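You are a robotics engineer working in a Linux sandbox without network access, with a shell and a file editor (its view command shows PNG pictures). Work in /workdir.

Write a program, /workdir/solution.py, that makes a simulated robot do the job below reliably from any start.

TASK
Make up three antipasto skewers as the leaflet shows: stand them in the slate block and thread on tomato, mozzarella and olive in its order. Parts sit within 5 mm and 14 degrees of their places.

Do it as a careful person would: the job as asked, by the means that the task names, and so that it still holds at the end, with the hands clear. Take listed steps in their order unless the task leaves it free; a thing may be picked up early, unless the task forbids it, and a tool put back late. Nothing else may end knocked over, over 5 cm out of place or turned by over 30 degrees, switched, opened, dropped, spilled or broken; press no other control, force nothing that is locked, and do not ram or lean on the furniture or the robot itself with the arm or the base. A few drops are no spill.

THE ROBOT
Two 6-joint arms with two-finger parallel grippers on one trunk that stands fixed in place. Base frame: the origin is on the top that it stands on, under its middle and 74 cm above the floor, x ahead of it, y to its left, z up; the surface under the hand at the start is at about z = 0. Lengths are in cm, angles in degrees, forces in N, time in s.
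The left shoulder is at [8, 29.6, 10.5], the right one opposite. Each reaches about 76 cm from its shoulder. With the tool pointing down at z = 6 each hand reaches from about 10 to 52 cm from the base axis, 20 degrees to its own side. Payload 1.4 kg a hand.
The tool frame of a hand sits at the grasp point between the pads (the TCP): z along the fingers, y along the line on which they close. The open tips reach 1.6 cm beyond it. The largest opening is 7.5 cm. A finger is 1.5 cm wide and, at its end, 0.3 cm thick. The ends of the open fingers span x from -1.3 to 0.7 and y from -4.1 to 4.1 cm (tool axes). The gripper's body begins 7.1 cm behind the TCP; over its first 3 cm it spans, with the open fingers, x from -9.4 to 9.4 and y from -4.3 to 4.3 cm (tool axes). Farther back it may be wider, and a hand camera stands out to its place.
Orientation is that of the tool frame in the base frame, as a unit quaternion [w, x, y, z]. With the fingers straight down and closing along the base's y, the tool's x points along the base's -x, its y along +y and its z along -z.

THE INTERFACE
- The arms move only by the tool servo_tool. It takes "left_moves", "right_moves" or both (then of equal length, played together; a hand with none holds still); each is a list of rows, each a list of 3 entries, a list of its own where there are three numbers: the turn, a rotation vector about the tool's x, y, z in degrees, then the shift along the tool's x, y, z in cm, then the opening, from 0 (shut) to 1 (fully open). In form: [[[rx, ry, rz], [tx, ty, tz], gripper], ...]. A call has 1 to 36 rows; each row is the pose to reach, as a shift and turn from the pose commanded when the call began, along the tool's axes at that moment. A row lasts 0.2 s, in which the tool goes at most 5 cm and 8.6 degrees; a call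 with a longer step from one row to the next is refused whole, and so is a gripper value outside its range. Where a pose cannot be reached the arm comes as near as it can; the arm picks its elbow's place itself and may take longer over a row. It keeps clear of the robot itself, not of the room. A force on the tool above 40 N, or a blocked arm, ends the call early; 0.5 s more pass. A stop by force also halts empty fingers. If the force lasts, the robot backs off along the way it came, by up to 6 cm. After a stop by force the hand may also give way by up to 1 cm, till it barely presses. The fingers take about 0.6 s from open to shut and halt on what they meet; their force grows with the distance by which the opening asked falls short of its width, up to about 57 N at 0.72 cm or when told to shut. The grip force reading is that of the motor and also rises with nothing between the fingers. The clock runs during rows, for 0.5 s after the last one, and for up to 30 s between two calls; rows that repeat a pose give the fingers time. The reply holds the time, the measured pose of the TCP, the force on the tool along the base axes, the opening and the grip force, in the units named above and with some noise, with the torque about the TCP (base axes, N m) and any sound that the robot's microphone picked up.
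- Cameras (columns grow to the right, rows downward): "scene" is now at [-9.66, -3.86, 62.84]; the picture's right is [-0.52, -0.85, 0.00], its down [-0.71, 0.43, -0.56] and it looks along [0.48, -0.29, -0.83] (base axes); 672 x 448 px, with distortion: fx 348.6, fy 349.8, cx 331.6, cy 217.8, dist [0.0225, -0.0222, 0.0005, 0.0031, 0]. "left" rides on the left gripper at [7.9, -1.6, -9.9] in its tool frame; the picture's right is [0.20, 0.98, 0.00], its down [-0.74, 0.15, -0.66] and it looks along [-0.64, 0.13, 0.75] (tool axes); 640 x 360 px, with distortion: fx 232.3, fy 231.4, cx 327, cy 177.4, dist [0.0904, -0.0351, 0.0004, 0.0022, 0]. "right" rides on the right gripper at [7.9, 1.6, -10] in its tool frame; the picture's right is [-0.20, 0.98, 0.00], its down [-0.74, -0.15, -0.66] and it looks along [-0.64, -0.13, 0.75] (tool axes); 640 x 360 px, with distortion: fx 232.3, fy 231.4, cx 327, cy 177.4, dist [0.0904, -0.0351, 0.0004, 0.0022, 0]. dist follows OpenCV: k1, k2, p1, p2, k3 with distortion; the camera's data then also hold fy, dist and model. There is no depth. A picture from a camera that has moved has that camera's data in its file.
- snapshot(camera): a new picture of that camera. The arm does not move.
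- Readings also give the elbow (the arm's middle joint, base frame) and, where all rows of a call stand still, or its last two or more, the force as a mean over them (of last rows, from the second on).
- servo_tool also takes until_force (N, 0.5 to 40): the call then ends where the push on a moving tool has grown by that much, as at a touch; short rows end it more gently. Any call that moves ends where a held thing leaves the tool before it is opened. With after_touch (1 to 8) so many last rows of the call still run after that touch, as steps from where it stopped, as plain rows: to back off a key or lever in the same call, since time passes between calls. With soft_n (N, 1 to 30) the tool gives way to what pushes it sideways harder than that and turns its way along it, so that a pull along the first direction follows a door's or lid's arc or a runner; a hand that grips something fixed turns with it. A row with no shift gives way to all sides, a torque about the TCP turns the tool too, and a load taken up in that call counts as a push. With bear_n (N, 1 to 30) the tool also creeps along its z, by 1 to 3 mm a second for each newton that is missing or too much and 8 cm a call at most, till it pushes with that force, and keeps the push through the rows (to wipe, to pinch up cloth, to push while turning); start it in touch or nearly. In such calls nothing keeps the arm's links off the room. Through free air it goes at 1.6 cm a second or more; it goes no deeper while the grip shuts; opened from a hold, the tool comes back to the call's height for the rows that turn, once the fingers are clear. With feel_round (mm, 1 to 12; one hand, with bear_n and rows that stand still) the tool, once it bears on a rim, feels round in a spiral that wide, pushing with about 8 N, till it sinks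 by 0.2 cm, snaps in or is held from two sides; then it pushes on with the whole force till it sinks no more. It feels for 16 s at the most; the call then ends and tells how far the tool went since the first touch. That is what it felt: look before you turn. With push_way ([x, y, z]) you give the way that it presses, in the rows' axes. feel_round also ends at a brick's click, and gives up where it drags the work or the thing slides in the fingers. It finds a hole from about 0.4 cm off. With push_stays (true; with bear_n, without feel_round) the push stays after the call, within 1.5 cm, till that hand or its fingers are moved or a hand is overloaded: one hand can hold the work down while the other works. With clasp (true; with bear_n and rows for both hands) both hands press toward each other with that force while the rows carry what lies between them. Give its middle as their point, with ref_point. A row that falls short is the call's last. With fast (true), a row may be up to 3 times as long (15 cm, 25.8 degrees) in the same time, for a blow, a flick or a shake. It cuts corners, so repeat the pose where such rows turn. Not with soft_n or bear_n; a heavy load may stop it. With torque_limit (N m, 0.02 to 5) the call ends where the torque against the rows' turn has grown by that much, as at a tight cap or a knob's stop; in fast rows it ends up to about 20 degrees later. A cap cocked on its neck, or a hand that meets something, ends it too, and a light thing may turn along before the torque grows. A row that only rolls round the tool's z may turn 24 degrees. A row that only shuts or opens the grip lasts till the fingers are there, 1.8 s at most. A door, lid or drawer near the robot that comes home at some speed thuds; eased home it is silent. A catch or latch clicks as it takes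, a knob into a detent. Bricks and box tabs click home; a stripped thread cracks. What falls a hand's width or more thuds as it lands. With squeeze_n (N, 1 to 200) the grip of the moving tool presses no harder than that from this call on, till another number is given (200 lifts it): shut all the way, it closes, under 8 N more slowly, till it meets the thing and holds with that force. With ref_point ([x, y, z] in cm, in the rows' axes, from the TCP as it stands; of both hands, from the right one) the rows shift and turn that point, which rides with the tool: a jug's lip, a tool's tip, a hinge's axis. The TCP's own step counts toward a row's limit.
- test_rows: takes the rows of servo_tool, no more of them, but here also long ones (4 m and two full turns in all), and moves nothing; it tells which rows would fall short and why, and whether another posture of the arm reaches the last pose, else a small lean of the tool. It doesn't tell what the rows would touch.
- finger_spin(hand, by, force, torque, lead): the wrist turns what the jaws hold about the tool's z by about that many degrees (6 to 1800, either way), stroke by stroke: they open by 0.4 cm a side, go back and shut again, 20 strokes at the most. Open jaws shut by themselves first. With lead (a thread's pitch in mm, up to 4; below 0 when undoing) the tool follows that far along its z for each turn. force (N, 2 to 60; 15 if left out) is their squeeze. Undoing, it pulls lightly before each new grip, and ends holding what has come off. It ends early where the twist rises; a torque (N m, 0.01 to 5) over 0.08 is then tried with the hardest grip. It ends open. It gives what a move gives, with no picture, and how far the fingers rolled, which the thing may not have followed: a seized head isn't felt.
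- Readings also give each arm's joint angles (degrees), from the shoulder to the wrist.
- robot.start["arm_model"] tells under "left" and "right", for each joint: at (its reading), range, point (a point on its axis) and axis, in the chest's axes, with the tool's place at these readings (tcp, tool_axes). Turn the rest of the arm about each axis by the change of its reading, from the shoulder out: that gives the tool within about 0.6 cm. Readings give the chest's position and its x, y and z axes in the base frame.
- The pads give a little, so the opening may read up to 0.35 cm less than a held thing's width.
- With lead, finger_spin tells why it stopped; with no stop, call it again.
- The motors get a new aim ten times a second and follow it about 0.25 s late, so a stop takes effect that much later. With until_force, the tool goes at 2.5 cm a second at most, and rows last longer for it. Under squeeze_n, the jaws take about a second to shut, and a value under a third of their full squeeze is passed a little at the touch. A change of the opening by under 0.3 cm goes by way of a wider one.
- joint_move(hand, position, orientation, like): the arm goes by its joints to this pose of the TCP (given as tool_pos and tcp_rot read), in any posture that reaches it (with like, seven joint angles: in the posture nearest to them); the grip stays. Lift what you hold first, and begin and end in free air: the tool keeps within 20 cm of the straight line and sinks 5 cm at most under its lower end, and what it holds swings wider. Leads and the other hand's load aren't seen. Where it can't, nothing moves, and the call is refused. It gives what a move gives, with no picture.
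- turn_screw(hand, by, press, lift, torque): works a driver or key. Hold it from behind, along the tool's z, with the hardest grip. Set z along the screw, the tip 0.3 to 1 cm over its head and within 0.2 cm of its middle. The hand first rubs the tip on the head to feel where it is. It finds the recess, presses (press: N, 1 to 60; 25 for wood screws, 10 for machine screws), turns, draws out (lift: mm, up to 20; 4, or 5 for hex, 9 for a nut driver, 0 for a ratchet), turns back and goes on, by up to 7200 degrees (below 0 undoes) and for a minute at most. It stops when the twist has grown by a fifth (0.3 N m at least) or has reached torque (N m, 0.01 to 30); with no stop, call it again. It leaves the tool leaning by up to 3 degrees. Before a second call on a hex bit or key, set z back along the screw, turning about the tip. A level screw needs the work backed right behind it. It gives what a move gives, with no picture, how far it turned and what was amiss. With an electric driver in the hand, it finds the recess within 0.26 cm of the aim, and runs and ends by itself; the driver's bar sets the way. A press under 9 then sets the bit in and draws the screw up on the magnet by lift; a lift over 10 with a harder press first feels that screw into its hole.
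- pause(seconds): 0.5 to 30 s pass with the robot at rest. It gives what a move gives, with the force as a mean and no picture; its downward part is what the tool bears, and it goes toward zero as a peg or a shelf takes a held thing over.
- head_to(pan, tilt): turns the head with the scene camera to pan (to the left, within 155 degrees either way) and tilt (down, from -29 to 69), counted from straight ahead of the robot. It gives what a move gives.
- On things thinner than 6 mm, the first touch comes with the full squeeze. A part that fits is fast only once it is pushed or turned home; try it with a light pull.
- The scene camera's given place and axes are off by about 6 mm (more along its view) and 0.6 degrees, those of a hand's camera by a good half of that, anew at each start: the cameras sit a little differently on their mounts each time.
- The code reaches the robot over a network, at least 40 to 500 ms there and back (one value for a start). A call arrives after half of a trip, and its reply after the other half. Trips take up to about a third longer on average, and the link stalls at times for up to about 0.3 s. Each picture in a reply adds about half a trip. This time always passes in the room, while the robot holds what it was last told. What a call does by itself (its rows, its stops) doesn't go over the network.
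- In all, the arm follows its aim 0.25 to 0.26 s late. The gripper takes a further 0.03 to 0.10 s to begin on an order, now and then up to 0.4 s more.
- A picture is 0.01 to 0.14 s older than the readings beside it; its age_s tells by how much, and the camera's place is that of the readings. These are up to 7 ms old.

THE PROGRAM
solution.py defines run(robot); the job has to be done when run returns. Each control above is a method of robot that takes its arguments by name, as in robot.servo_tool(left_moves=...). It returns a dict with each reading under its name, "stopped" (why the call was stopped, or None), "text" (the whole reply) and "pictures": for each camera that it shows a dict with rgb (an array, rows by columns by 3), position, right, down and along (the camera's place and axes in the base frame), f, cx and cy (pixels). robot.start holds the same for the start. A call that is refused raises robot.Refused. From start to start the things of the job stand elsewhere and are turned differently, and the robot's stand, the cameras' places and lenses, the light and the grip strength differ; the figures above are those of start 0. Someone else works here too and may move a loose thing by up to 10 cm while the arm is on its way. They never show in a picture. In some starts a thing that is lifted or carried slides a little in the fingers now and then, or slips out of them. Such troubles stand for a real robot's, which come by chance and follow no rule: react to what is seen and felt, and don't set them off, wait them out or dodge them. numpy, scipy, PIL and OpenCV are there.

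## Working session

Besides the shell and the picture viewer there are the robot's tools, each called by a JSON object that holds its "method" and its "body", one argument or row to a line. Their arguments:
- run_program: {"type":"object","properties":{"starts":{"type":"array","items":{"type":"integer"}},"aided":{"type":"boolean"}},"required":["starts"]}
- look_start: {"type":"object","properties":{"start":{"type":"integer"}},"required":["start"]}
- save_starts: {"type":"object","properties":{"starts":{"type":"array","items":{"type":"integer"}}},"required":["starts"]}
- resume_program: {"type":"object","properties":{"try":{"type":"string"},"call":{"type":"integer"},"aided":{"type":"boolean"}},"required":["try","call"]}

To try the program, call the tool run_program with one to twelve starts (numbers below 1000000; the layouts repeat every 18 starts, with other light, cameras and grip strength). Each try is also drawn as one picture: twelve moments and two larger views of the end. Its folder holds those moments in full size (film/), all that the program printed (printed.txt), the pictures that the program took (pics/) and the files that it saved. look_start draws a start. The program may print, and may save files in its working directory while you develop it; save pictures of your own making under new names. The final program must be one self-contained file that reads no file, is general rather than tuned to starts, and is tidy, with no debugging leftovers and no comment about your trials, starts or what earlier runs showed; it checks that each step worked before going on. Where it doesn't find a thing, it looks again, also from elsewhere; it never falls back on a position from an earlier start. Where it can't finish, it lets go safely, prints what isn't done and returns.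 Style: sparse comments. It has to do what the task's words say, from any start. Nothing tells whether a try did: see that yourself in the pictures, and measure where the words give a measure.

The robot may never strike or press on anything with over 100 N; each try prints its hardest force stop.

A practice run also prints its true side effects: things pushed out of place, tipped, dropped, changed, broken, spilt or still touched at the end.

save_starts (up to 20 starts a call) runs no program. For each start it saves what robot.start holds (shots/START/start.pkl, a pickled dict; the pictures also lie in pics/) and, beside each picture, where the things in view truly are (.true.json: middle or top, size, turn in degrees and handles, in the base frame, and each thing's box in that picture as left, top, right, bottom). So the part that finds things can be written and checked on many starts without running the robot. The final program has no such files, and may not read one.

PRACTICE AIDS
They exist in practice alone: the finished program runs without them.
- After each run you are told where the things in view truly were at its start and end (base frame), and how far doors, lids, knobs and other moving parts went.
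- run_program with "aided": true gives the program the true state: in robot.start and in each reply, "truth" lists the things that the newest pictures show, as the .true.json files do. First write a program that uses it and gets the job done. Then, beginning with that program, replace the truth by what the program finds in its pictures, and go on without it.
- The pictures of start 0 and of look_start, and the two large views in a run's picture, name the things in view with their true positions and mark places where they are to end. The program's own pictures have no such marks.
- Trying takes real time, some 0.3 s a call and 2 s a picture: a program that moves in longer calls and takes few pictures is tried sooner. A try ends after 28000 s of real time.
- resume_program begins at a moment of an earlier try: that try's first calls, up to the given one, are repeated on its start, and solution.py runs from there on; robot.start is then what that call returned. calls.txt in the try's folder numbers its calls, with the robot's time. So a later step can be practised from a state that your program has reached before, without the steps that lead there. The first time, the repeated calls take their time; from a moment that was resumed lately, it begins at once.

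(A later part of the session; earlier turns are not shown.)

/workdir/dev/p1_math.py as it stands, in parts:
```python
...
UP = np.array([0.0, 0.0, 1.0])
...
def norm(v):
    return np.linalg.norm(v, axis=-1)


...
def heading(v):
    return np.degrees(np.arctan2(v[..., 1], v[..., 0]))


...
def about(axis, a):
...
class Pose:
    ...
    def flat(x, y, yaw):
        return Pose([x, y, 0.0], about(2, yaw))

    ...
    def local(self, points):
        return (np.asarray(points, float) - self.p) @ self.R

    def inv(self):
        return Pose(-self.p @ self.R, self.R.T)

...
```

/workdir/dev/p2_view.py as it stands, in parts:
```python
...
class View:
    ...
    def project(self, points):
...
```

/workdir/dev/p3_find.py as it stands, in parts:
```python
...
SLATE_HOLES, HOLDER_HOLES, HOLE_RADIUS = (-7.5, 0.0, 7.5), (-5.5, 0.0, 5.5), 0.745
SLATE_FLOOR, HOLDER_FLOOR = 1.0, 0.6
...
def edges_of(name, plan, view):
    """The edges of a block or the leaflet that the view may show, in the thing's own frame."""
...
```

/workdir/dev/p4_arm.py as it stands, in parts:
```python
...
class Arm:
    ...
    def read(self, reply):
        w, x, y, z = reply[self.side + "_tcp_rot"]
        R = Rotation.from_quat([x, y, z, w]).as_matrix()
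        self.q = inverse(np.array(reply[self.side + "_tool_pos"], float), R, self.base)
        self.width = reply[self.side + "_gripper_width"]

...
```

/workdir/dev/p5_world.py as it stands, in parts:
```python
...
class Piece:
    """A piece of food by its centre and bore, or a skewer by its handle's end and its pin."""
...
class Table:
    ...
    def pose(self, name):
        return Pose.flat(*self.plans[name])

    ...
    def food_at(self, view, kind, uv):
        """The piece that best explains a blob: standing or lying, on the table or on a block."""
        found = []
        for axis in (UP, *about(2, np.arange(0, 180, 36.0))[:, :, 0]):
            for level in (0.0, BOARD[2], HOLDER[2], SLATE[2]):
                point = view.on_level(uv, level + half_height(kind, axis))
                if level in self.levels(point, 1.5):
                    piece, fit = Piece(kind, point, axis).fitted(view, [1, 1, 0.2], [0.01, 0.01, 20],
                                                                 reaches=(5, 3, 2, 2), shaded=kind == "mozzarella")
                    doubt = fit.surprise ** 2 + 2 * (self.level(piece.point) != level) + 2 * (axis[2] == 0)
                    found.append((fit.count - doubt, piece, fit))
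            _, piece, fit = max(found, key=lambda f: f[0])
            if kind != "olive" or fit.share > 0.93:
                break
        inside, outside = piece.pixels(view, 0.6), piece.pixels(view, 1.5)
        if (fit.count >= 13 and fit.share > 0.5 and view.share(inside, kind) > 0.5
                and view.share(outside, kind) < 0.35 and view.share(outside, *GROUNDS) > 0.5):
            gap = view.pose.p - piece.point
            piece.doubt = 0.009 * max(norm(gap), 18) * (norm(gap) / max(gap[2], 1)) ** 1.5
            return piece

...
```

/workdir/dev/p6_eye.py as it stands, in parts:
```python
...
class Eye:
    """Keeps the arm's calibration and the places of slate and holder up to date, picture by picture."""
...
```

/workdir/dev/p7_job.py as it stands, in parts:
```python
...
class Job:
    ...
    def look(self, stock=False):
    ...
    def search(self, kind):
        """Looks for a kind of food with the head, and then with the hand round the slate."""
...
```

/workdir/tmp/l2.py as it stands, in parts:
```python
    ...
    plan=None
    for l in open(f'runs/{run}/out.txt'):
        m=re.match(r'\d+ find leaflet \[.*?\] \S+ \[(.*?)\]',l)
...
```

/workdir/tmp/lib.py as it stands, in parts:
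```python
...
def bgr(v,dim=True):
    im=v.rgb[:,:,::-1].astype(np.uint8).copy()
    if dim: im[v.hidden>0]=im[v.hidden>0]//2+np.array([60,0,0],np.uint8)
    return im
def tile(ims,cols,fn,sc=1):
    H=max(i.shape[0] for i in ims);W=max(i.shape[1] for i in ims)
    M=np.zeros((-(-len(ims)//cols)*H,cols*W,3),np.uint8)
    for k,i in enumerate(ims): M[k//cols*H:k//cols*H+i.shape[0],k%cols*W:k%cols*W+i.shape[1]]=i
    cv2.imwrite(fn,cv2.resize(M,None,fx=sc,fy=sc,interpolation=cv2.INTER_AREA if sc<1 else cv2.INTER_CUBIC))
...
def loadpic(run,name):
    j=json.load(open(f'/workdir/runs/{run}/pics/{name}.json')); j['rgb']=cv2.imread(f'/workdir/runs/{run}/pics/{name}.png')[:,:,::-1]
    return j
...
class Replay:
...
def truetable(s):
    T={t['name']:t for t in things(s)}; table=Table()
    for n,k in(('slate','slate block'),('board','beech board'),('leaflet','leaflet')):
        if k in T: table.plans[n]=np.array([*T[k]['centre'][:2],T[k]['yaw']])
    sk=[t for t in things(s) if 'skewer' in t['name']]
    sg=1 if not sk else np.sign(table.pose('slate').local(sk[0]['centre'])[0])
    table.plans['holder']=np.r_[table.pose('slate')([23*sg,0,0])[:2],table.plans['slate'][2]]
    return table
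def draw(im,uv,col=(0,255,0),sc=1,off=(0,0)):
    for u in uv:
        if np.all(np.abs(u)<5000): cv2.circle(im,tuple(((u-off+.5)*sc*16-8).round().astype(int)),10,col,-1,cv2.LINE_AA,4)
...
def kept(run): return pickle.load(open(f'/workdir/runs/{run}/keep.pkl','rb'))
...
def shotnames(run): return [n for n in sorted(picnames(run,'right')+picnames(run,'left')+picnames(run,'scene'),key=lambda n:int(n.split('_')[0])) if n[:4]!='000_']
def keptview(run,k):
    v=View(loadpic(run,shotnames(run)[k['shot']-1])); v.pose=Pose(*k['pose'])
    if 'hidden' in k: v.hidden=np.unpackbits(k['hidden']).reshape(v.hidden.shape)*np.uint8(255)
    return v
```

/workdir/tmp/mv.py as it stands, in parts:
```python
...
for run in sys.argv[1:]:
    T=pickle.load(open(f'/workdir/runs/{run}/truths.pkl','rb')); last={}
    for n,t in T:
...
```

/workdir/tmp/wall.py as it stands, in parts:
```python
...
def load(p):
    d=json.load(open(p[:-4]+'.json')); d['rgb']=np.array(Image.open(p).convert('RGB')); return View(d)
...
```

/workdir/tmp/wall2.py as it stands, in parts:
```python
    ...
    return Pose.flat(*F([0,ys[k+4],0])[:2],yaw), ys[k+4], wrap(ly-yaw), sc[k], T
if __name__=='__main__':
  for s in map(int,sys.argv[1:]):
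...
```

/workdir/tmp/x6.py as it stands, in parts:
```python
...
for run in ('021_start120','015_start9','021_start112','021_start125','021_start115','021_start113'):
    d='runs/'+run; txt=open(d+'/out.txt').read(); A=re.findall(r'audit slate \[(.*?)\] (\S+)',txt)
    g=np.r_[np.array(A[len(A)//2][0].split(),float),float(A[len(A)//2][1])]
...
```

View /workdir/tmp/a.png

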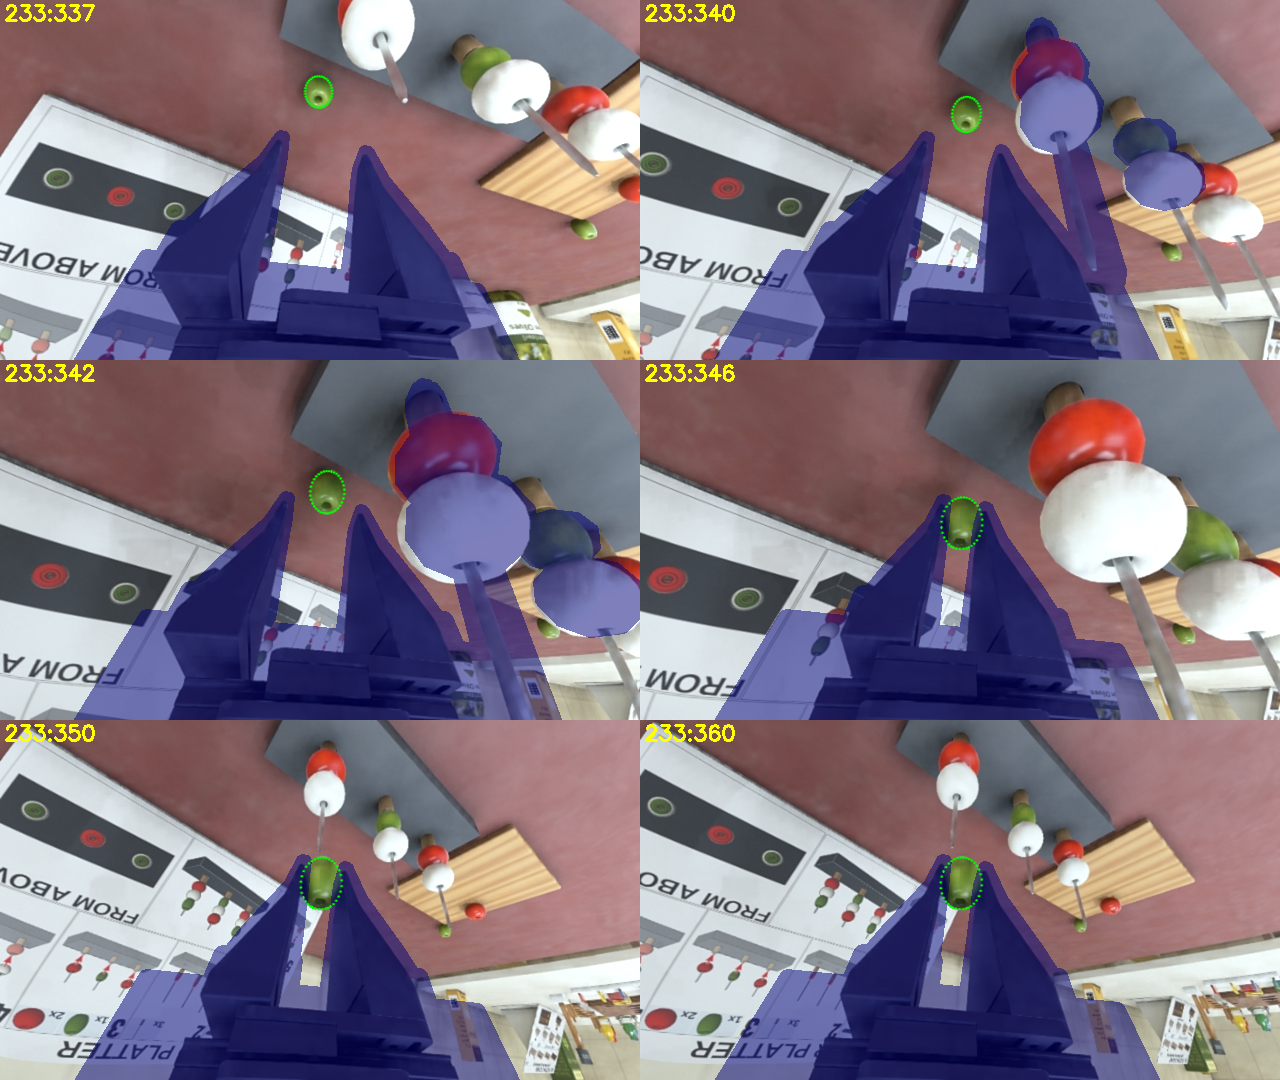

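```bash
cd /workdir; export PYTHONPATH=$PYTHONPATH:tmp; cat > tmp/v7.py <<'E'
from lib import *
ims=[]
run=sys.argv[1].replace('/','_start'); plan=np.array(eval(sys.argv[3]))
for n in map(int,sys.argv[2].split(',')):
    K=[k for k in kept(run) if k['n']==n][0]; v=keptview(run,K)
    pts,t=edges_of('slate',plan,v); P=Pose.flat(*plan); uv=v.project(P(pts))
    im=cv2.resize(bgr(v,False)[:200,170:590],None,fx=1.6,fy=1.6,interpolation=cv2.INTER_CUBIC)
    im=(255*(im/255.)**0.7).astype(np.uint8)
    draw(im,uv,(0,255,0),1.6,(170,0))
    for x in SLATE_HOLES: draw(im,v.project(P([[x,0,z] for z in np.arange(10,14.5,0.4)])),(0,0,255),1.6,(170,0))
    cv2.putText(im,str(n),(4,20),0,.7,(0,255,255),2); ims.append(im)
tile(ims,2,'tmp/a.png')
E
python3 tmp/v7.py 051/233 328,334,337,340,342,346,350,360 "[36.27,27.24,44.6]"
```

```text
(no output)
```

View /workdir/tmp/a.png

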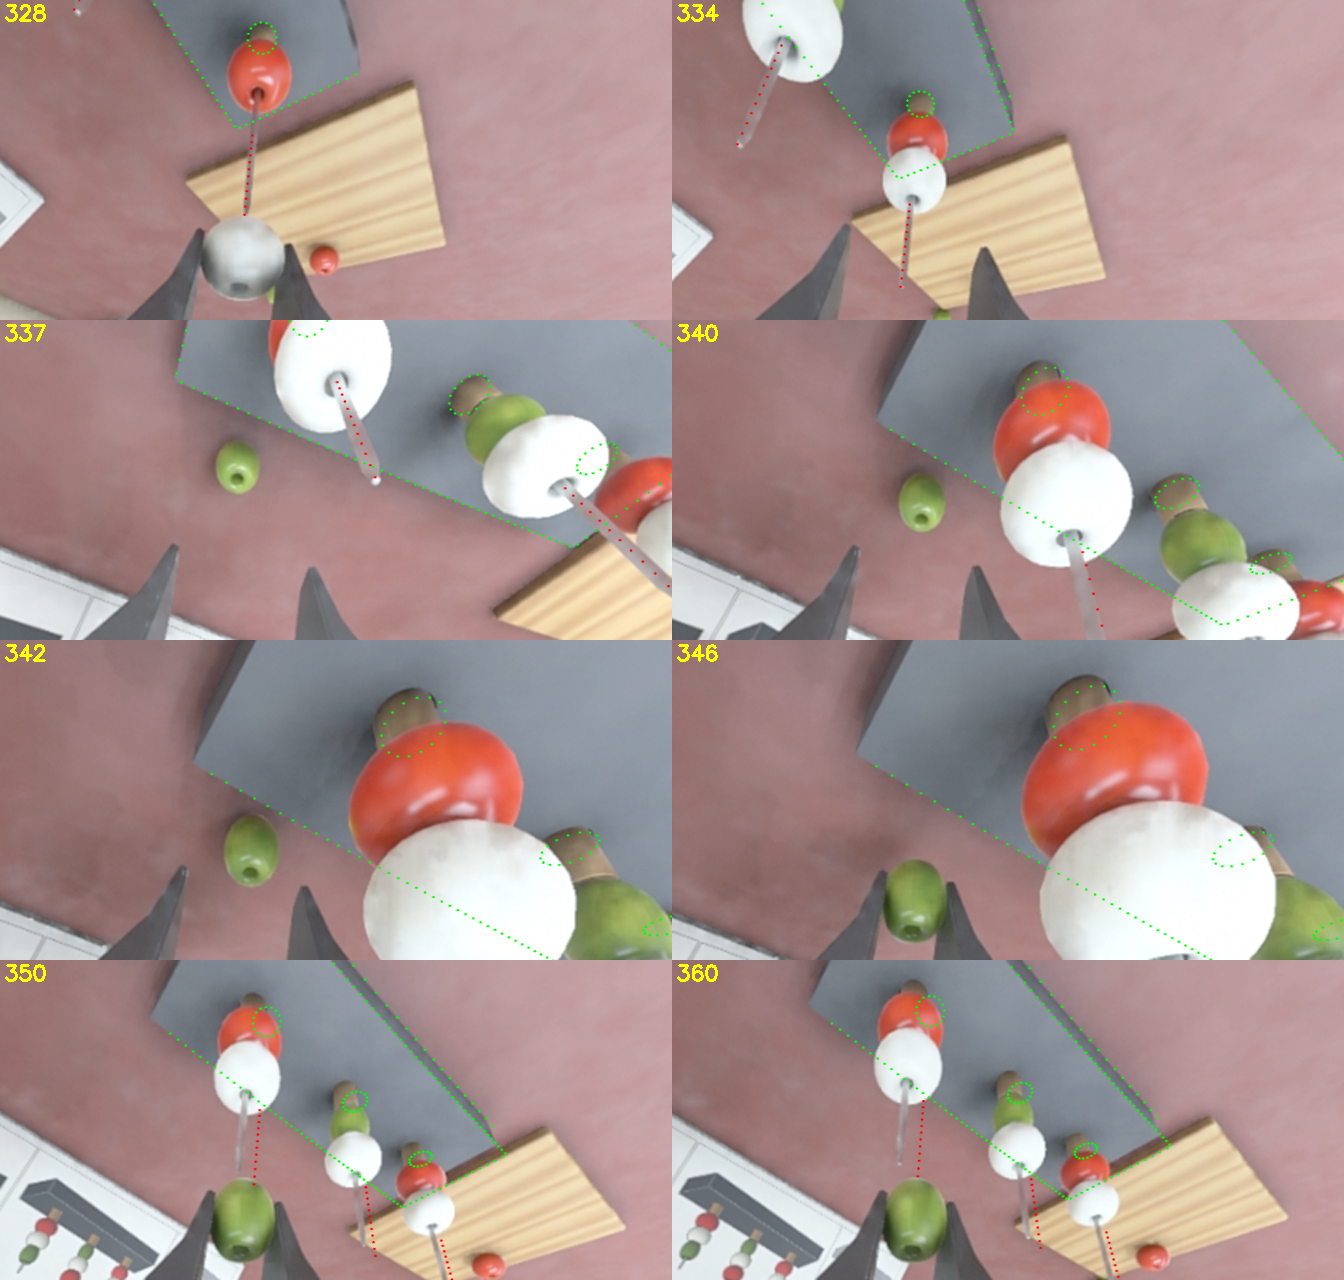

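```bash
cd /workdir; cat > tmp/st.py <<'E'
import glob,re,numpy as np
S=[];E=[];hi=[]
for f in sorted(glob.glob('runs/*/out.txt')):
    r=int(f[5:8])
    if r<32: continue
    L=open(f).read().split('\n'); last=None; placed=0
    for l in L:
        placed+='PLACED' in l
        m=re.match(r'(\d+)\s+sight slate (\d+) (\d+) ([\d.]+)',l)
        if m:
            last=tuple(map(float,m.groups()))
            if last[0]>36:
                S.append(last[1:]+(placed,))
                if last[3]>4 and last[2]/max(last[1],1)>0.78: hi.append((f[5:-8],last,placed))
        m=re.match(r"(\d+) align .*'err', array\(\[(.*?)\]\)",l)
        if m:
            e=np.array(eval(m.group(2))); E.append((np.hypot(*e[:2]),f[5:-8],int(m.group(1)),e,last))
S=np.array(S); print(len(S),np.percentile(S[:,2],[50,90,99,99.7,99.9]))
for h in hi: print(h)
e=np.array([x[0] for x in E]); print(len(e),np.percentile(e,[50,90,99,99.7]))
for x in sorted(E,key=lambda x:-x[0])[:25]: print(round(x[0],2),*x[1:])
E
python3 tmp/st.py
```

```text
3935 [1.    2.    3.966 5.4   6.4  ]
('032_start128', (306.0, 77.0, 63.0, 4.7), 8)
('032_start128', (308.0, 61.0, 50.0, 4.2), 8)
('032_start128', (323.0, 92.0, 81.0, 4.2), 8)
('032_start143', (179.0, 41.0, 40.0, 4.3), 5)
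('033_start128', (290.0, 77.0, 66.0, 5.1), 8)
('034_start115', (104.0, 112.0, 105.0, 5.2), 2)
('040_start110', (277.0, 98.0, 77.0, 6.4), 7)
('041_start146', (263.0, 88.0, 72.0, 5.4), 8)
('042_start180', (77.0, 85.0, 82.0, 4.4), 1)
('042_start184', (372.0, 87.0, 87.0, 4.4), 12)
('042_start187', (338.0, 17.0, 16.0, 4.5), 11)
('042_start197', (189.0, 86.0, 78.0, 5.5), 6)
('042_start197', (415.0, 87.0, 78.0, 6.8), 12)
('048_start233', (229.0, 86.0, 81.0, 4.6), 7)
('048_start233', (331.0, 59.0, 58.0, 4.3), 9)
('048_start251', (283.0, 78.0, 71.0, 5.6), 7)
('048_start251', (319.0, 75.0, 67.0, 5.2), 7)
('048_start251', (356.0, 77.0, 70.0, 5.4), 7)
('048_start251', (419.0, 101.0, 99.0, 4.3), 7)
('048_start251', (439.0, 73.0, 68.0, 4.1), 7)
('048_start251', (455.0, 100.0, 96.0, 4.7), 7)
('048_start251', (475.0, 75.0, 72.0, 4.9), 7)
('048_start251', (491.0, 99.0, 95.0, 4.9), 7)
('048_start251', (558.0, 74.0, 66.0, 4.1), 7)
('049_start251', (366.0, 100.0, 89.0, 5.8), 3)
('049_start251', (530.0, 94.0, 89.0, 5.1), 3)
('051_start233', (266.0, 85.0, 80.0, 4.3), 7)
('051_start233', (350.0, 80.0, 73.0, 6.4), 9)
('051_start233', (352.0, 76.0, 70.0, 4.3), 9)
('051_start251', (438.0, 88.0, 84.0, 7.1), 12)
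('051_start269', (142.0, 46.0, 42.0, 5.3), 4)
('051_start269', (213.0, 88.0, 82.0, 5.0), 6)
('051_start269', (267.0, 88.0, 82.0, 5.7), 7)
('051_start269', (321.0, 88.0, 82.0, 4.4), 8)
('051_start269', (445.0, 88.0, 78.0, 7.6), 12)
('051_start287', (191.0, 87.0, 80.0, 5.8), 6)
('051_start287', (255.0, 75.0, 70.0, 4.2), 7)
('051_start287', (443.0, 86.0, 80.0, 6.4), 12)
394 [0.10535226 0.23014951 0.69255617 0.87114653]
1.43 032_start128 317 [-0.76  1.21 -0.07] (317.0, 48.0, 32.0, 3.3)
0.91 051_start233 360 [-0.55 -0.72 -0.03] (360.0, 77.0, 70.0, 1.4)
0.71 051_start233 350 [-0.31 -0.64 -0.07] (350.0, 80.0, 73.0, 6.4)
0.71 051_start233 352 [-0.31 -0.64 -0.04] (352.0, 76.0, 70.0, 4.3)
0.69 042_start186 288 [ 0.69  0.04 -0.25] (288.0, 18.0, 18.0, 0.4)
0.56 042_start186 292 [ 0.56  0.04 -0.26] (292.0, 21.0, 21.0, 0.1)
0.5 032_start138 316 [ 0.49  0.11 -0.32] (316.0, 32.0, 32.0, 0.8)
0.49 032_start138 311 [ 0.49  0.02 -0.45] (311.0, 30.0, 30.0, 0.7)
0.47 032_start138 318 [ 0.46  0.07 -0.41] (318.0, 32.0, 32.0, 0.3)
0.45 032_start138 306 [ 0.45  0.03 -0.34] (306.0, 33.0, 33.0, 0.6)
0.44 042_start186 306 [ 0.44 -0.01 -0.15] (306.0, 20.0, 20.0, 0.3)
0.44 032_start138 389 [ 0.42  0.12 -0.24] (389.0, 26.0, 26.0, 1.0)
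0.41 032_start138 384 [ 0.41  0.03 -0.19] (384.0, 29.0, 27.0, 0.5)
0.41 042_start186 301 [ 0.41 -0.   -0.17] (301.0, 20.0, 20.0, 0.4)
0.35 032_start128 242 [ 0.35 -0.02 -0.14] (242.0, 86.0, 84.0, 1.5)
0.33 032_start126 180 [ 0.33  0.   -0.11] (180.0, 99.0, 98.0, 1.2)
0.31 032_start138 360 [ 0.25  0.18 -0.19] (360.0, 19.0, 19.0, 0.4)
0.3 032_start126 182 [ 0.3   0.03 -0.14] (182.0, 97.0, 96.0, 0.9)
0.3 032_start128 213 [ 0.3   0.02 -0.29] (213.0, 33.0, 33.0, 1.0)
0.29 042_start180 316 [ 0.29  0.01 -0.06] (316.0, 75.0, 71.0, 1.3)
0.28 042_start190 356 [ 0.28  0.05 -0.1 ] (356.0, 84.0, 82.0, 3.3)
0.28 032_start128 149 [ 0.27  0.06 -0.1 ] (149.0, 27.0, 27.0, 0.3)
0.28 032_start138 328 [ 0.27  0.06 -0.05] (328.0, 31.0, 31.0, 0.2)
0.28 042_start194 158 [ 0.26  0.09 -0.12] (158.0, 27.0, 27.0, 0.6)
0.27 032_start138 303 [ 0.27  0.01 -0.25] (303.0, 31.0, 31.0, 1.2)
```

```bash
cd /workdir; export PYTHONPATH=$PYTHONPATH:tmp; cat > tmp/v8.py <<'E'
from lib import *
import re
ims=[]
for a in sys.argv[1].split(','):
    run,n=a.split(':'); run=run.replace('/','_start'); n=int(n)
    T=pickle.load(open(f'runs/{run}/truths.pkl','rb')); calls=[c for c,_ in T]
    i=calls.index(n); K=[k for k in kept(run) if k['shot']==i+1]
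    L=[l for l in open(f'runs/{run}/out.txt') if 'audit' in l and int(l.split()[0])<=n][-1]
    m=re.search(r'slate \[(.*?)\] (\S+)',L); t=[x for _,tt in T for x in (tt or []) if x['name']=='slate block'][0]
    plan=np.r_[np.array(t['centre'][:2])+np.fromstring(m.group(1),sep=' '),t['yaw']+float(m.group(2))]
    v=keptview(run,K[0]) if K else View(loadpic(run,shotnames(run)[i]))
    im=(255*(bgr(v,False)/255.)**0.7).astype(np.uint8)
    if K:
        pts,_=edges_of('slate',plan,v); P=Pose.flat(*plan); draw(im,v.project(P(pts)))
        for x in SLATE_HOLES: draw(im,v.project(P([[x,0,z] for z in np.arange(10,14.5,0.4)])),(0,0,255))
    cv2.putText(im,a,(4,350),0,.7,(0,255,255),2); ims.append(im)
tile(ims,2,'tmp/a.png',1.1)
E
python3 tmp/v8.py 051/269:213,051/269:445,051/287:191,048/251:283,040/110:277,041/146:263,034/115:104,049/251:366
```

```text
(no output)
```

View /workdir/tmp/a.png

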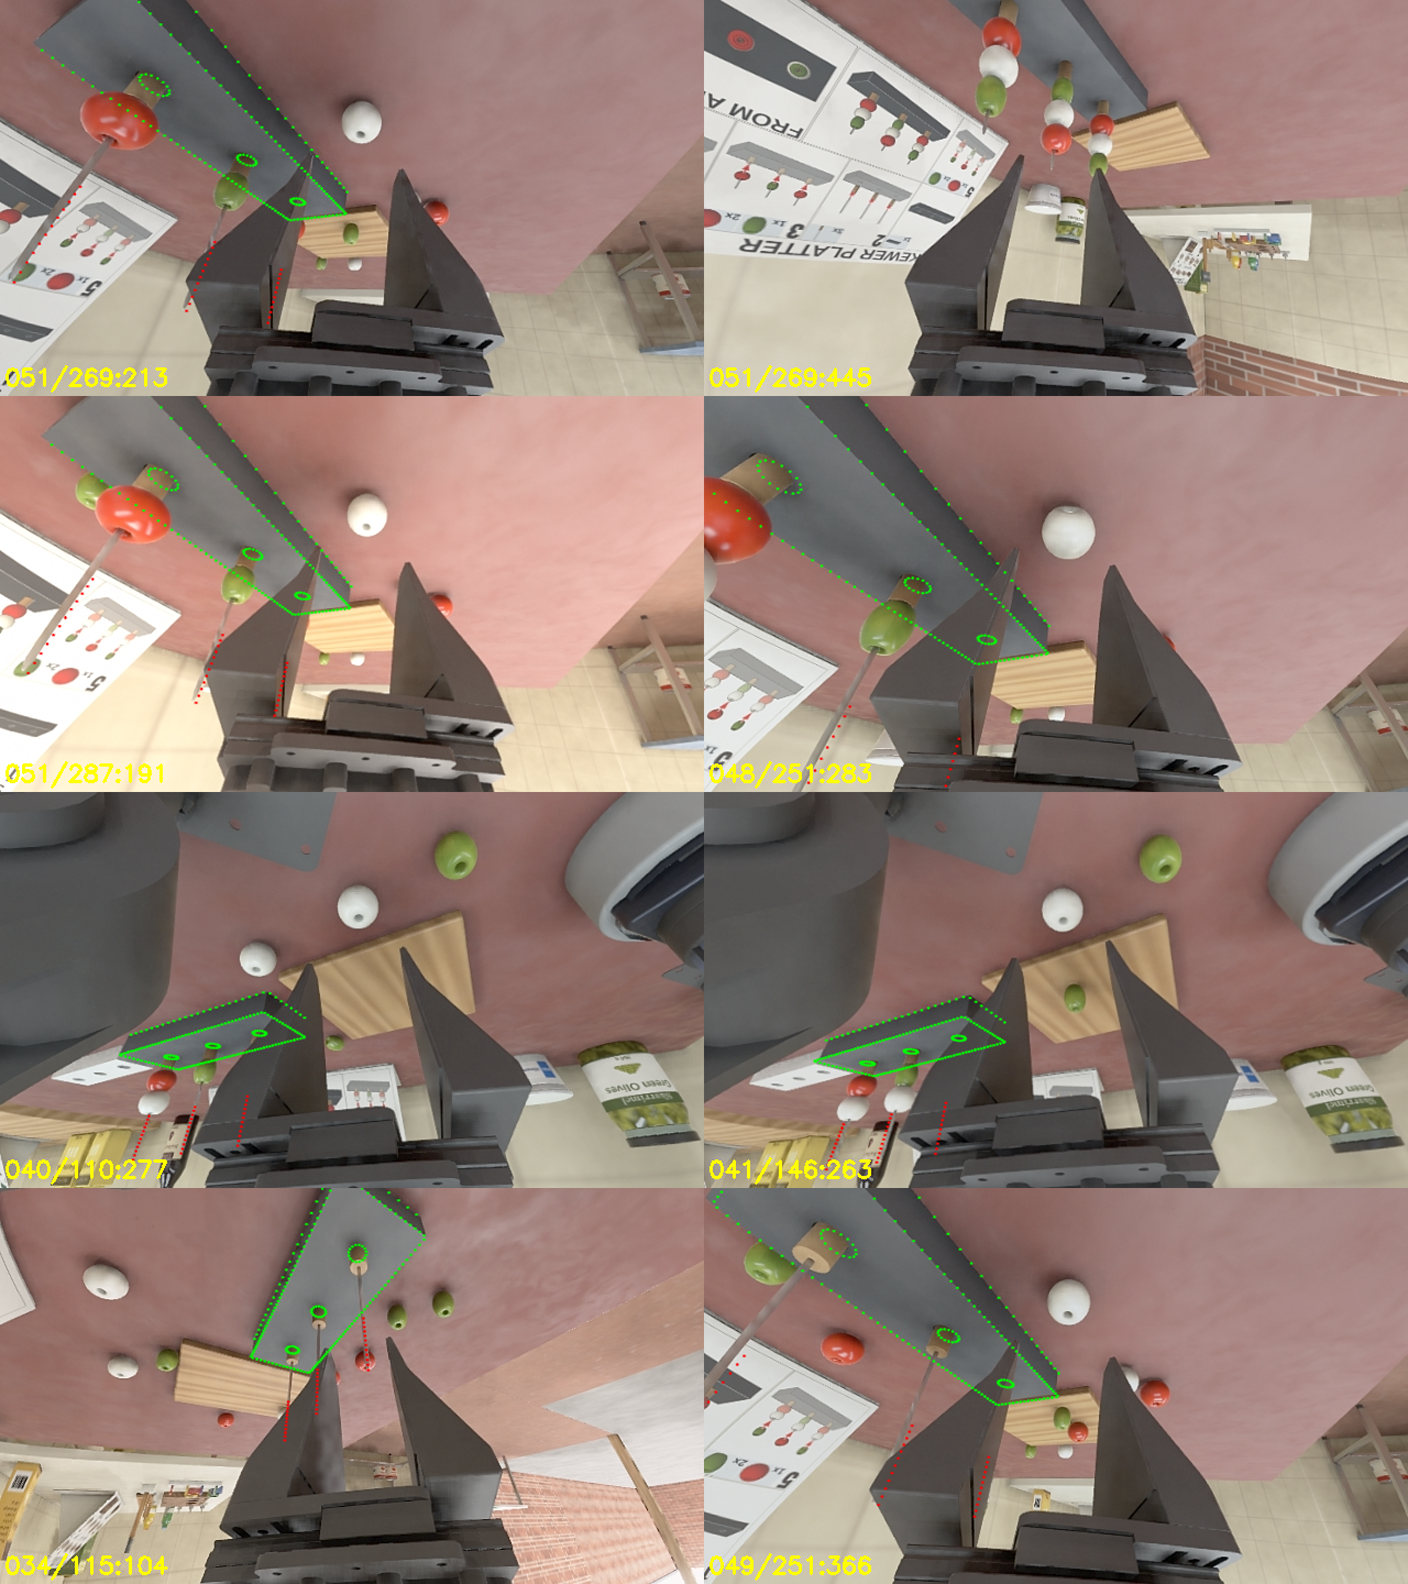

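```bash
cd /workdir; nproc; for d in runs/0{32,33,34,38,40,41,42,43,44,48,49,51}_start*; do s=${d##*start}; t=$(python3 -c "
import pickle,os
p='$d/truths.pkl'
print(sum(bool(t) for n,t in pickle.load(open(p,'rb'))) if os.path.exists(p) else 0)"); echo -n "${d##*/}:$t:$(grep -c "'err'" $d/out.txt):$([ -d shots/$s ] && echo y || echo NO) "; done
```

```text
2
032_start126:104:13:y 032_start128:135:11:y 032_start129:107:11:y 032_start130:110:11:y 032_start132:106:10:y 032_start136:109:14:y 032_start138:122:23:y 032_start139:103:10:y 032_start140:105:10:y 032_start143:144:11:NO 033_start128:123:13:y 034_start115:280:10:y 038_start108:25:0:y 038_start111:26:0:y 038_start113:26:0:y 038_start116:25:0:y 040_start110:164:7:NO 040_start113:184:5:y 040_start115:268:0:y 040_start116:334:4:y 040_start118:276:0:y 040_start122:282:0:y 041_start146:105:11:NO 042_start180:100:10:NO 042_start182:130:13:NO 042_start183:102:13:NO 042_start184:107:10:NO 042_start185:144:13:NO 042_start186:115:14:NO 042_start187:105:12:NO 042_start190:109:17:NO 042_start194:133:13:NO 042_start197:123:11:NO 043_start186:162:13:NO 043_start187:13:0:NO 044_start187:118:0:NO 048_start233:140:17:y 048_start251:167:8:y 049_start219:166:0:y 049_start251:168:0:y 051_start233:196:12:y 051_start251:129:12:y 051_start269:132:12:y 051_start287:136:17:NO 
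```

{"method": "save_starts", "body": {
  "starts": [143,146,180,182,183,184,185,186,187,190,194,197,287]
}}

```text
shots/143: start.pkl, pics/000_scene.true.json, pics/000_right.true.json, pics/000_left.true.json
shots/146: start.pkl, pics/000_scene.true.json, pics/000_right.true.json, pics/000_left.true.json
shots/180: start.pkl, pics/000_scene.true.json, pics/000_right.true.json, pics/000_left.true.json
shots/182: start.pkl, pics/000_scene.true.json, pics/000_right.true.json, pics/000_left.true.json
shots/183: start.pkl, pics/000_scene.true.json, pics/000_right.true.json, pics/000_left.true.json
shots/184: start.pkl, pics/000_scene.true.json, pics/000_right.true.json, pics/000_left.true.json
shots/185: start.pkl, pics/000_scene.true.json, pics/000_right.true.json, pics/000_left.true.json
shots/186: start.pkl, pics/000_scene.true.json, pics/000_right.true.json, pics/000_left.true.json
shots/187: start.pkl, pics/000_scene.true.json, pics/000_right.true.json, pics/000_left.true.json
shots/190: start.pkl, pics/000_scene.true.json, pics/000_right.true.json, pics/000_left.true.json
shots/194: start.pkl, pics/000_scene.true.json, pics/000_right.true.json, pics/000_left.true.json
shots/197: start.pkl, pics/000_scene.true.json, pics/000_right.true.json, pics/000_left.true.json
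shots/287: start.pkl, pics/000_scene.true.json, pics/000_right.true.json, pics/000_left.true.json
```

```bash
cd /workdir; export PYTHONPATH=$PYTHONPATH:tmp; cat > tmp/rep.py <<'E'
import os; os.environ['OMP_NUM_THREADS']=os.environ['OPENBLAS_NUM_THREADS']='1'
import lib,sys,re,pickle,multiprocessing as mp
from lib import *
cv2.setNumThreads(1)
if len(sys.argv)>3:
    for f in sys.argv[3:]: exec(open(f).read(),lib.__dict__)
LOG=[]
lib.note=lambda *a: LOG.append(a)
def world(t):
    out=[]
    for x in t or []:
        k=[k for k in('skewer','tomato','mozzarella','olive') if k in x['name'] and 'jar' not in x['name'] and 'tub' not in x['name']]
        if not k: continue
        c=np.array(x['centre'])
        out.append(lib.Piece('skewer',c-6.7*UP) if k[0]=='skewer' else lib.Piece(k[0],c))
    return out
def replay(run):
    s=int(run.split('start')[1]); T=pickle.load(open(f'runs/{run}/truths.pkl','rb')); names=shotnames(run)
    L=open(f'runs/{run}/out.txt').read().split('\n')
    width={int(l.split()[0]):float(l.split()[-1]) for l in L if re.match(r'\d+\s+regard',l)}
    aligns={int(l.split()[0]):l for l in L if "'err'" in l}
    firstgrasp=min(int(l.split()[0]) for l in L if ' grasp ' in l)
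    side=[n for n in names if 'scene' not in n][0].split('_')[1]
    rob=Replay(run); arm=lib.Arm(rob,side); table=lib.Table()
    A={}
    for n,t in T[:14]:
        for x in t or []: A.setdefault(x['name'],x)
    sk=[x for n,t in T[:14] for x in t or [] if 'skewer' in x['name']]
    for n,k in(('slate','slate block'),('board','beech board'),('leaflet','leaflet')):
        if k in A: table.plans[n]=np.array([*A[k]['centre'][:2],A[k]['yaw']])
    sg=np.sign(table.pose('slate').local(sk[0]['centre'])[0]); true_slate=table.pose('slate')
    table.plans['holder']=np.r_[table.pose('slate')([23*sg,0,0])[:2],table.plans['slate'][2]]
    eye=lib.Eye(arm,table); out=[]; sights=[]; known={}
    for i,((n,t),name) in enumerate(zip(T,names)):
        if 'scene' in name: continue
        if n>520: break
        rob.name=name; arm.width=width.get(n,7.5 if n<firstgrasp else 3.0 if n<125 else 4.4)
        move=table.pose('slate')@true_slate.inv()
        table.pieces=[lib.Piece(p.kind,move(p.point)) for p in world(t)]
        for p in table.pieces:
            if p.kind=='skewer' and p.point[2]<1.3: p.on='slate' if p.point[2]>0.8 else 'holder'
            if p.on=='slate': p.point=min((table.pose('slate')([x,0,SLATE_FLOOR]) for x in SLATE_HOLES),key=lambda c:norm(c-p.point))
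        b=[x for x in t or [] if x['name']=='beech board']
        if b: table.plans['board']=(move@Pose.flat(b[0]['centre'][0]+0.15,b[0]['centre'][1]-0.15,b[0]['yaw'])).plan()
        LOG.clear(); view=eye.look()
        for a in LOG:
            if a[0].strip()=='sight' and a[1]=='slate': sights.append((n,)+a[2:]+(view.sighted['slate'],))
        K=[k for k in kept(run) if k['shot']==i+1 and k['tag']=='held']
        if n in aligns and K and K[0]['kind']!='skewer':
            k=K[0]; p=view.pose(Pose(*k['pose']).local(k['point']))
            W=world(t); f=min((w for w in W if w.kind==k['kind']),key=lambda w:norm(w.point-k['point'])).point
            sk=min((w for w in W if w.kind=='skewer'),key=lambda w:norm((w.point-f)[:2])).point
            seat=min((table.pose('slate')([x,0,1.0]) for x in SLATE_HOLES),key=lambda c:norm((c-p)[:2]))
            e=((p-seat)-(f-sk))@about(2,heading(p-view.pose.p))
            old=np.array(eval(re.search(r"'err', array\(\[(.*?)\]\)",aligns[n]).group(1)))
            out.append((n,e,old))
    return run,out,sights
RUNS={'all':'051/233 051/251 051/269 051/287 048/233 042/180 042/182 042/185 042/186 042/190 042/194 042/197 041/146 032/128 032/138 033/128 042/187 042/183',
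      'few':'051/233 051/269 051/287 042/197 032/128 042/186'}
if __name__=='__main__':
    runs=[r.replace('/','_start') for r in RUNS.get(sys.argv[1],sys.argv[1].replace(',',' ')).split()]
    with mp.Pool(2) as P: R=P.map(replay,runs,1)
    pickle.dump(R,open('tmp/rep_%s.pkl'%sys.argv[2],'wb'))
    for run,out,sights in R:
        e=np.array([norm(o[1][:2]) for o in out]); o=np.array([norm(o[2][:2]) for o in out])
        print(run,'err rms %.2f max %.2f (logged %.2f %.2f)'%(np.sqrt(np.mean(e**2)),e.max(),np.sqrt(np.mean(o**2)),o.max()),'refused',sum(s[-1] is False for s in sights),'high',[(s[0],s[1],s[2],s[3]) for s in sights if s[3]>3.8 and s[0]>36])
    e=np.array([norm(o[1][:2]) for r in R for o in r[1]]); S=np.array([s[3] for r in R for s in r[2]])
    print('ALL',len(e),np.percentile(e,[50,90,97,100]),'surprise',np.percentile(S,[50,90,99]))
E
time python3 tmp/rep.py all base
```

```text
051_start233 err rms 0.12 max 0.19 (logged 0.40 0.91) refused 0 high [(266, 85, 80, 4.2)]
051_start251 err rms 0.10 max 0.16 (logged 0.10 0.16) refused 1 high [(438, 86, 82, 7.1)]
051_start269 err rms 0.11 max 0.16 (logged 0.11 0.16) refused 1 high [(142, 47, 43, 5.3), (213, 87, 82, 4.8), (267, 90, 84, 5.6), (321, 88, 82, 4.3), (445, 88, 81, 7.7)]
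051_start287 err rms 0.10 max 0.18 (logged 0.10 0.19) refused 0 high [(191, 87, 80, 5.6), (443, 86, 80, 6.4)]
048_start233 err rms 0.11 max 0.21 (logged 0.10 0.16) refused 0 high [(147, 43, 40, 4.5), (229, 85, 75, 4.4), (331, 59, 57, 4.2)]
042_start180 err rms 0.13 max 0.29 (logged 0.13 0.29) refused 1 high [(77, 85, 82, 4.4)]
042_start182 err rms 0.10 max 0.13 (logged 0.10 0.15) refused 1 high []
042_start185 err rms 0.11 max 0.15 (logged 0.11 0.15) refused 0 high []
042_start186 err rms 0.29 max 0.69 (logged 0.29 0.69) refused 0 high []
042_start190 err rms 0.12 max 0.28 (logged 0.12 0.28) refused 0 high []
042_start194 err rms 0.16 max 0.24 (logged 0.16 0.28) refused 0 high []
042_start197 err rms 0.13 max 0.21 (logged 0.13 0.20) refused 0 high [(189, 86, 79, 5.4), (415, 87, 80, 6.8)]
041_start146 err rms 0.09 max 0.14 (logged 0.09 0.13) refused 0 high []
032_start128 err rms 0.21 max 0.34 (logged 0.49 1.43) refused 0 high []
032_start138 err rms 0.31 max 0.51 (logged 0.29 0.50) refused 0 high []
033_start128 err rms 0.10 max 0.16 (logged 0.12 0.20) refused 0 high [(290, 81, 67, 4.1)]
042_start187 err rms 0.17 max 0.29 (logged 0.15 0.27) refused 2 high [(83, 92, 80, 4.1), (338, 17, 12, 4.4), (341, 16, 12, 4.9)]
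042_start183 err rms 0.11 max 0.20 (logged 0.11 0.20) refused 0 high []
ALL 244 [0.11 0.24 0.43 0.69] surprise [0.9  2.   4.16]
real	3m28.684s
user	6m18.080s
sys	0m3.032s
```

```bash
cd /workdir; export PYTHONPATH=$PYTHONPATH:tmp; cat > tmp/v9.py <<'E'
from lib import *
import re
ims=[]
for a in sys.argv[1].split(','):
    run,n=a.split(':'); run=run.replace('/','_start'); n=int(n)
    T=pickle.load(open(f'runs/{run}/truths.pkl','rb')); calls=[c for c,_ in T]
    i=calls.index(n); K=[k for k in kept(run) if k['shot']==i+1]
    L=[l for l in open(f'runs/{run}/out.txt') if 'audit' in l and int(l.split()[0])<=n][-1]
    m=re.search(r'slate \[(.*?)\] (\S+)',L); t=[x for _,tt in T for x in (tt or []) if x['name']=='slate block'][0]
    plan=np.r_[np.array(t['centre'][:2])+np.fromstring(m.group(1),sep=' '),t['yaw']+float(m.group(2))]
    v=keptview(run,K[0]); pts,_=edges_of('slate',plan,v); P=Pose.flat(*plan)
    e=max((P([x,0,2.7]) for x in(-11.5,11.5)),key=lambda p:norm(p-v.pose.p)); W,H,sc=100,64,4
    o=np.clip(v.project(e)-[W/2,H/2],0,v.size-[W,H]).astype(int)
    for mode in (0,1):
        im=bgr(v,False) if mode==0 else np.dstack([v.is_['slate'],v.is_['wood'],v.is_['table']]).astype(np.uint8)*200
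        im=cv2.resize(im[o[1]:o[1]+H,o[0]:o[0]+W],None,fx=sc,fy=sc,interpolation=cv2.INTER_NEAREST)
        draw(im,v.project(P(pts)),(255,255,255) if mode else (0,255,0),sc,o)
        cv2.putText(im,a,(4,14),0,.5,(0,255,255),1); ims.append(im)
tile(ims,4,'tmp/a.png',0.9)
E
python3 tmp/v9.py 051/269:213,051/233:350,051/287:191,048/251:283,051/233:340,049/251:366,040/110:277,051/269:142
```

```text
(no output)
```

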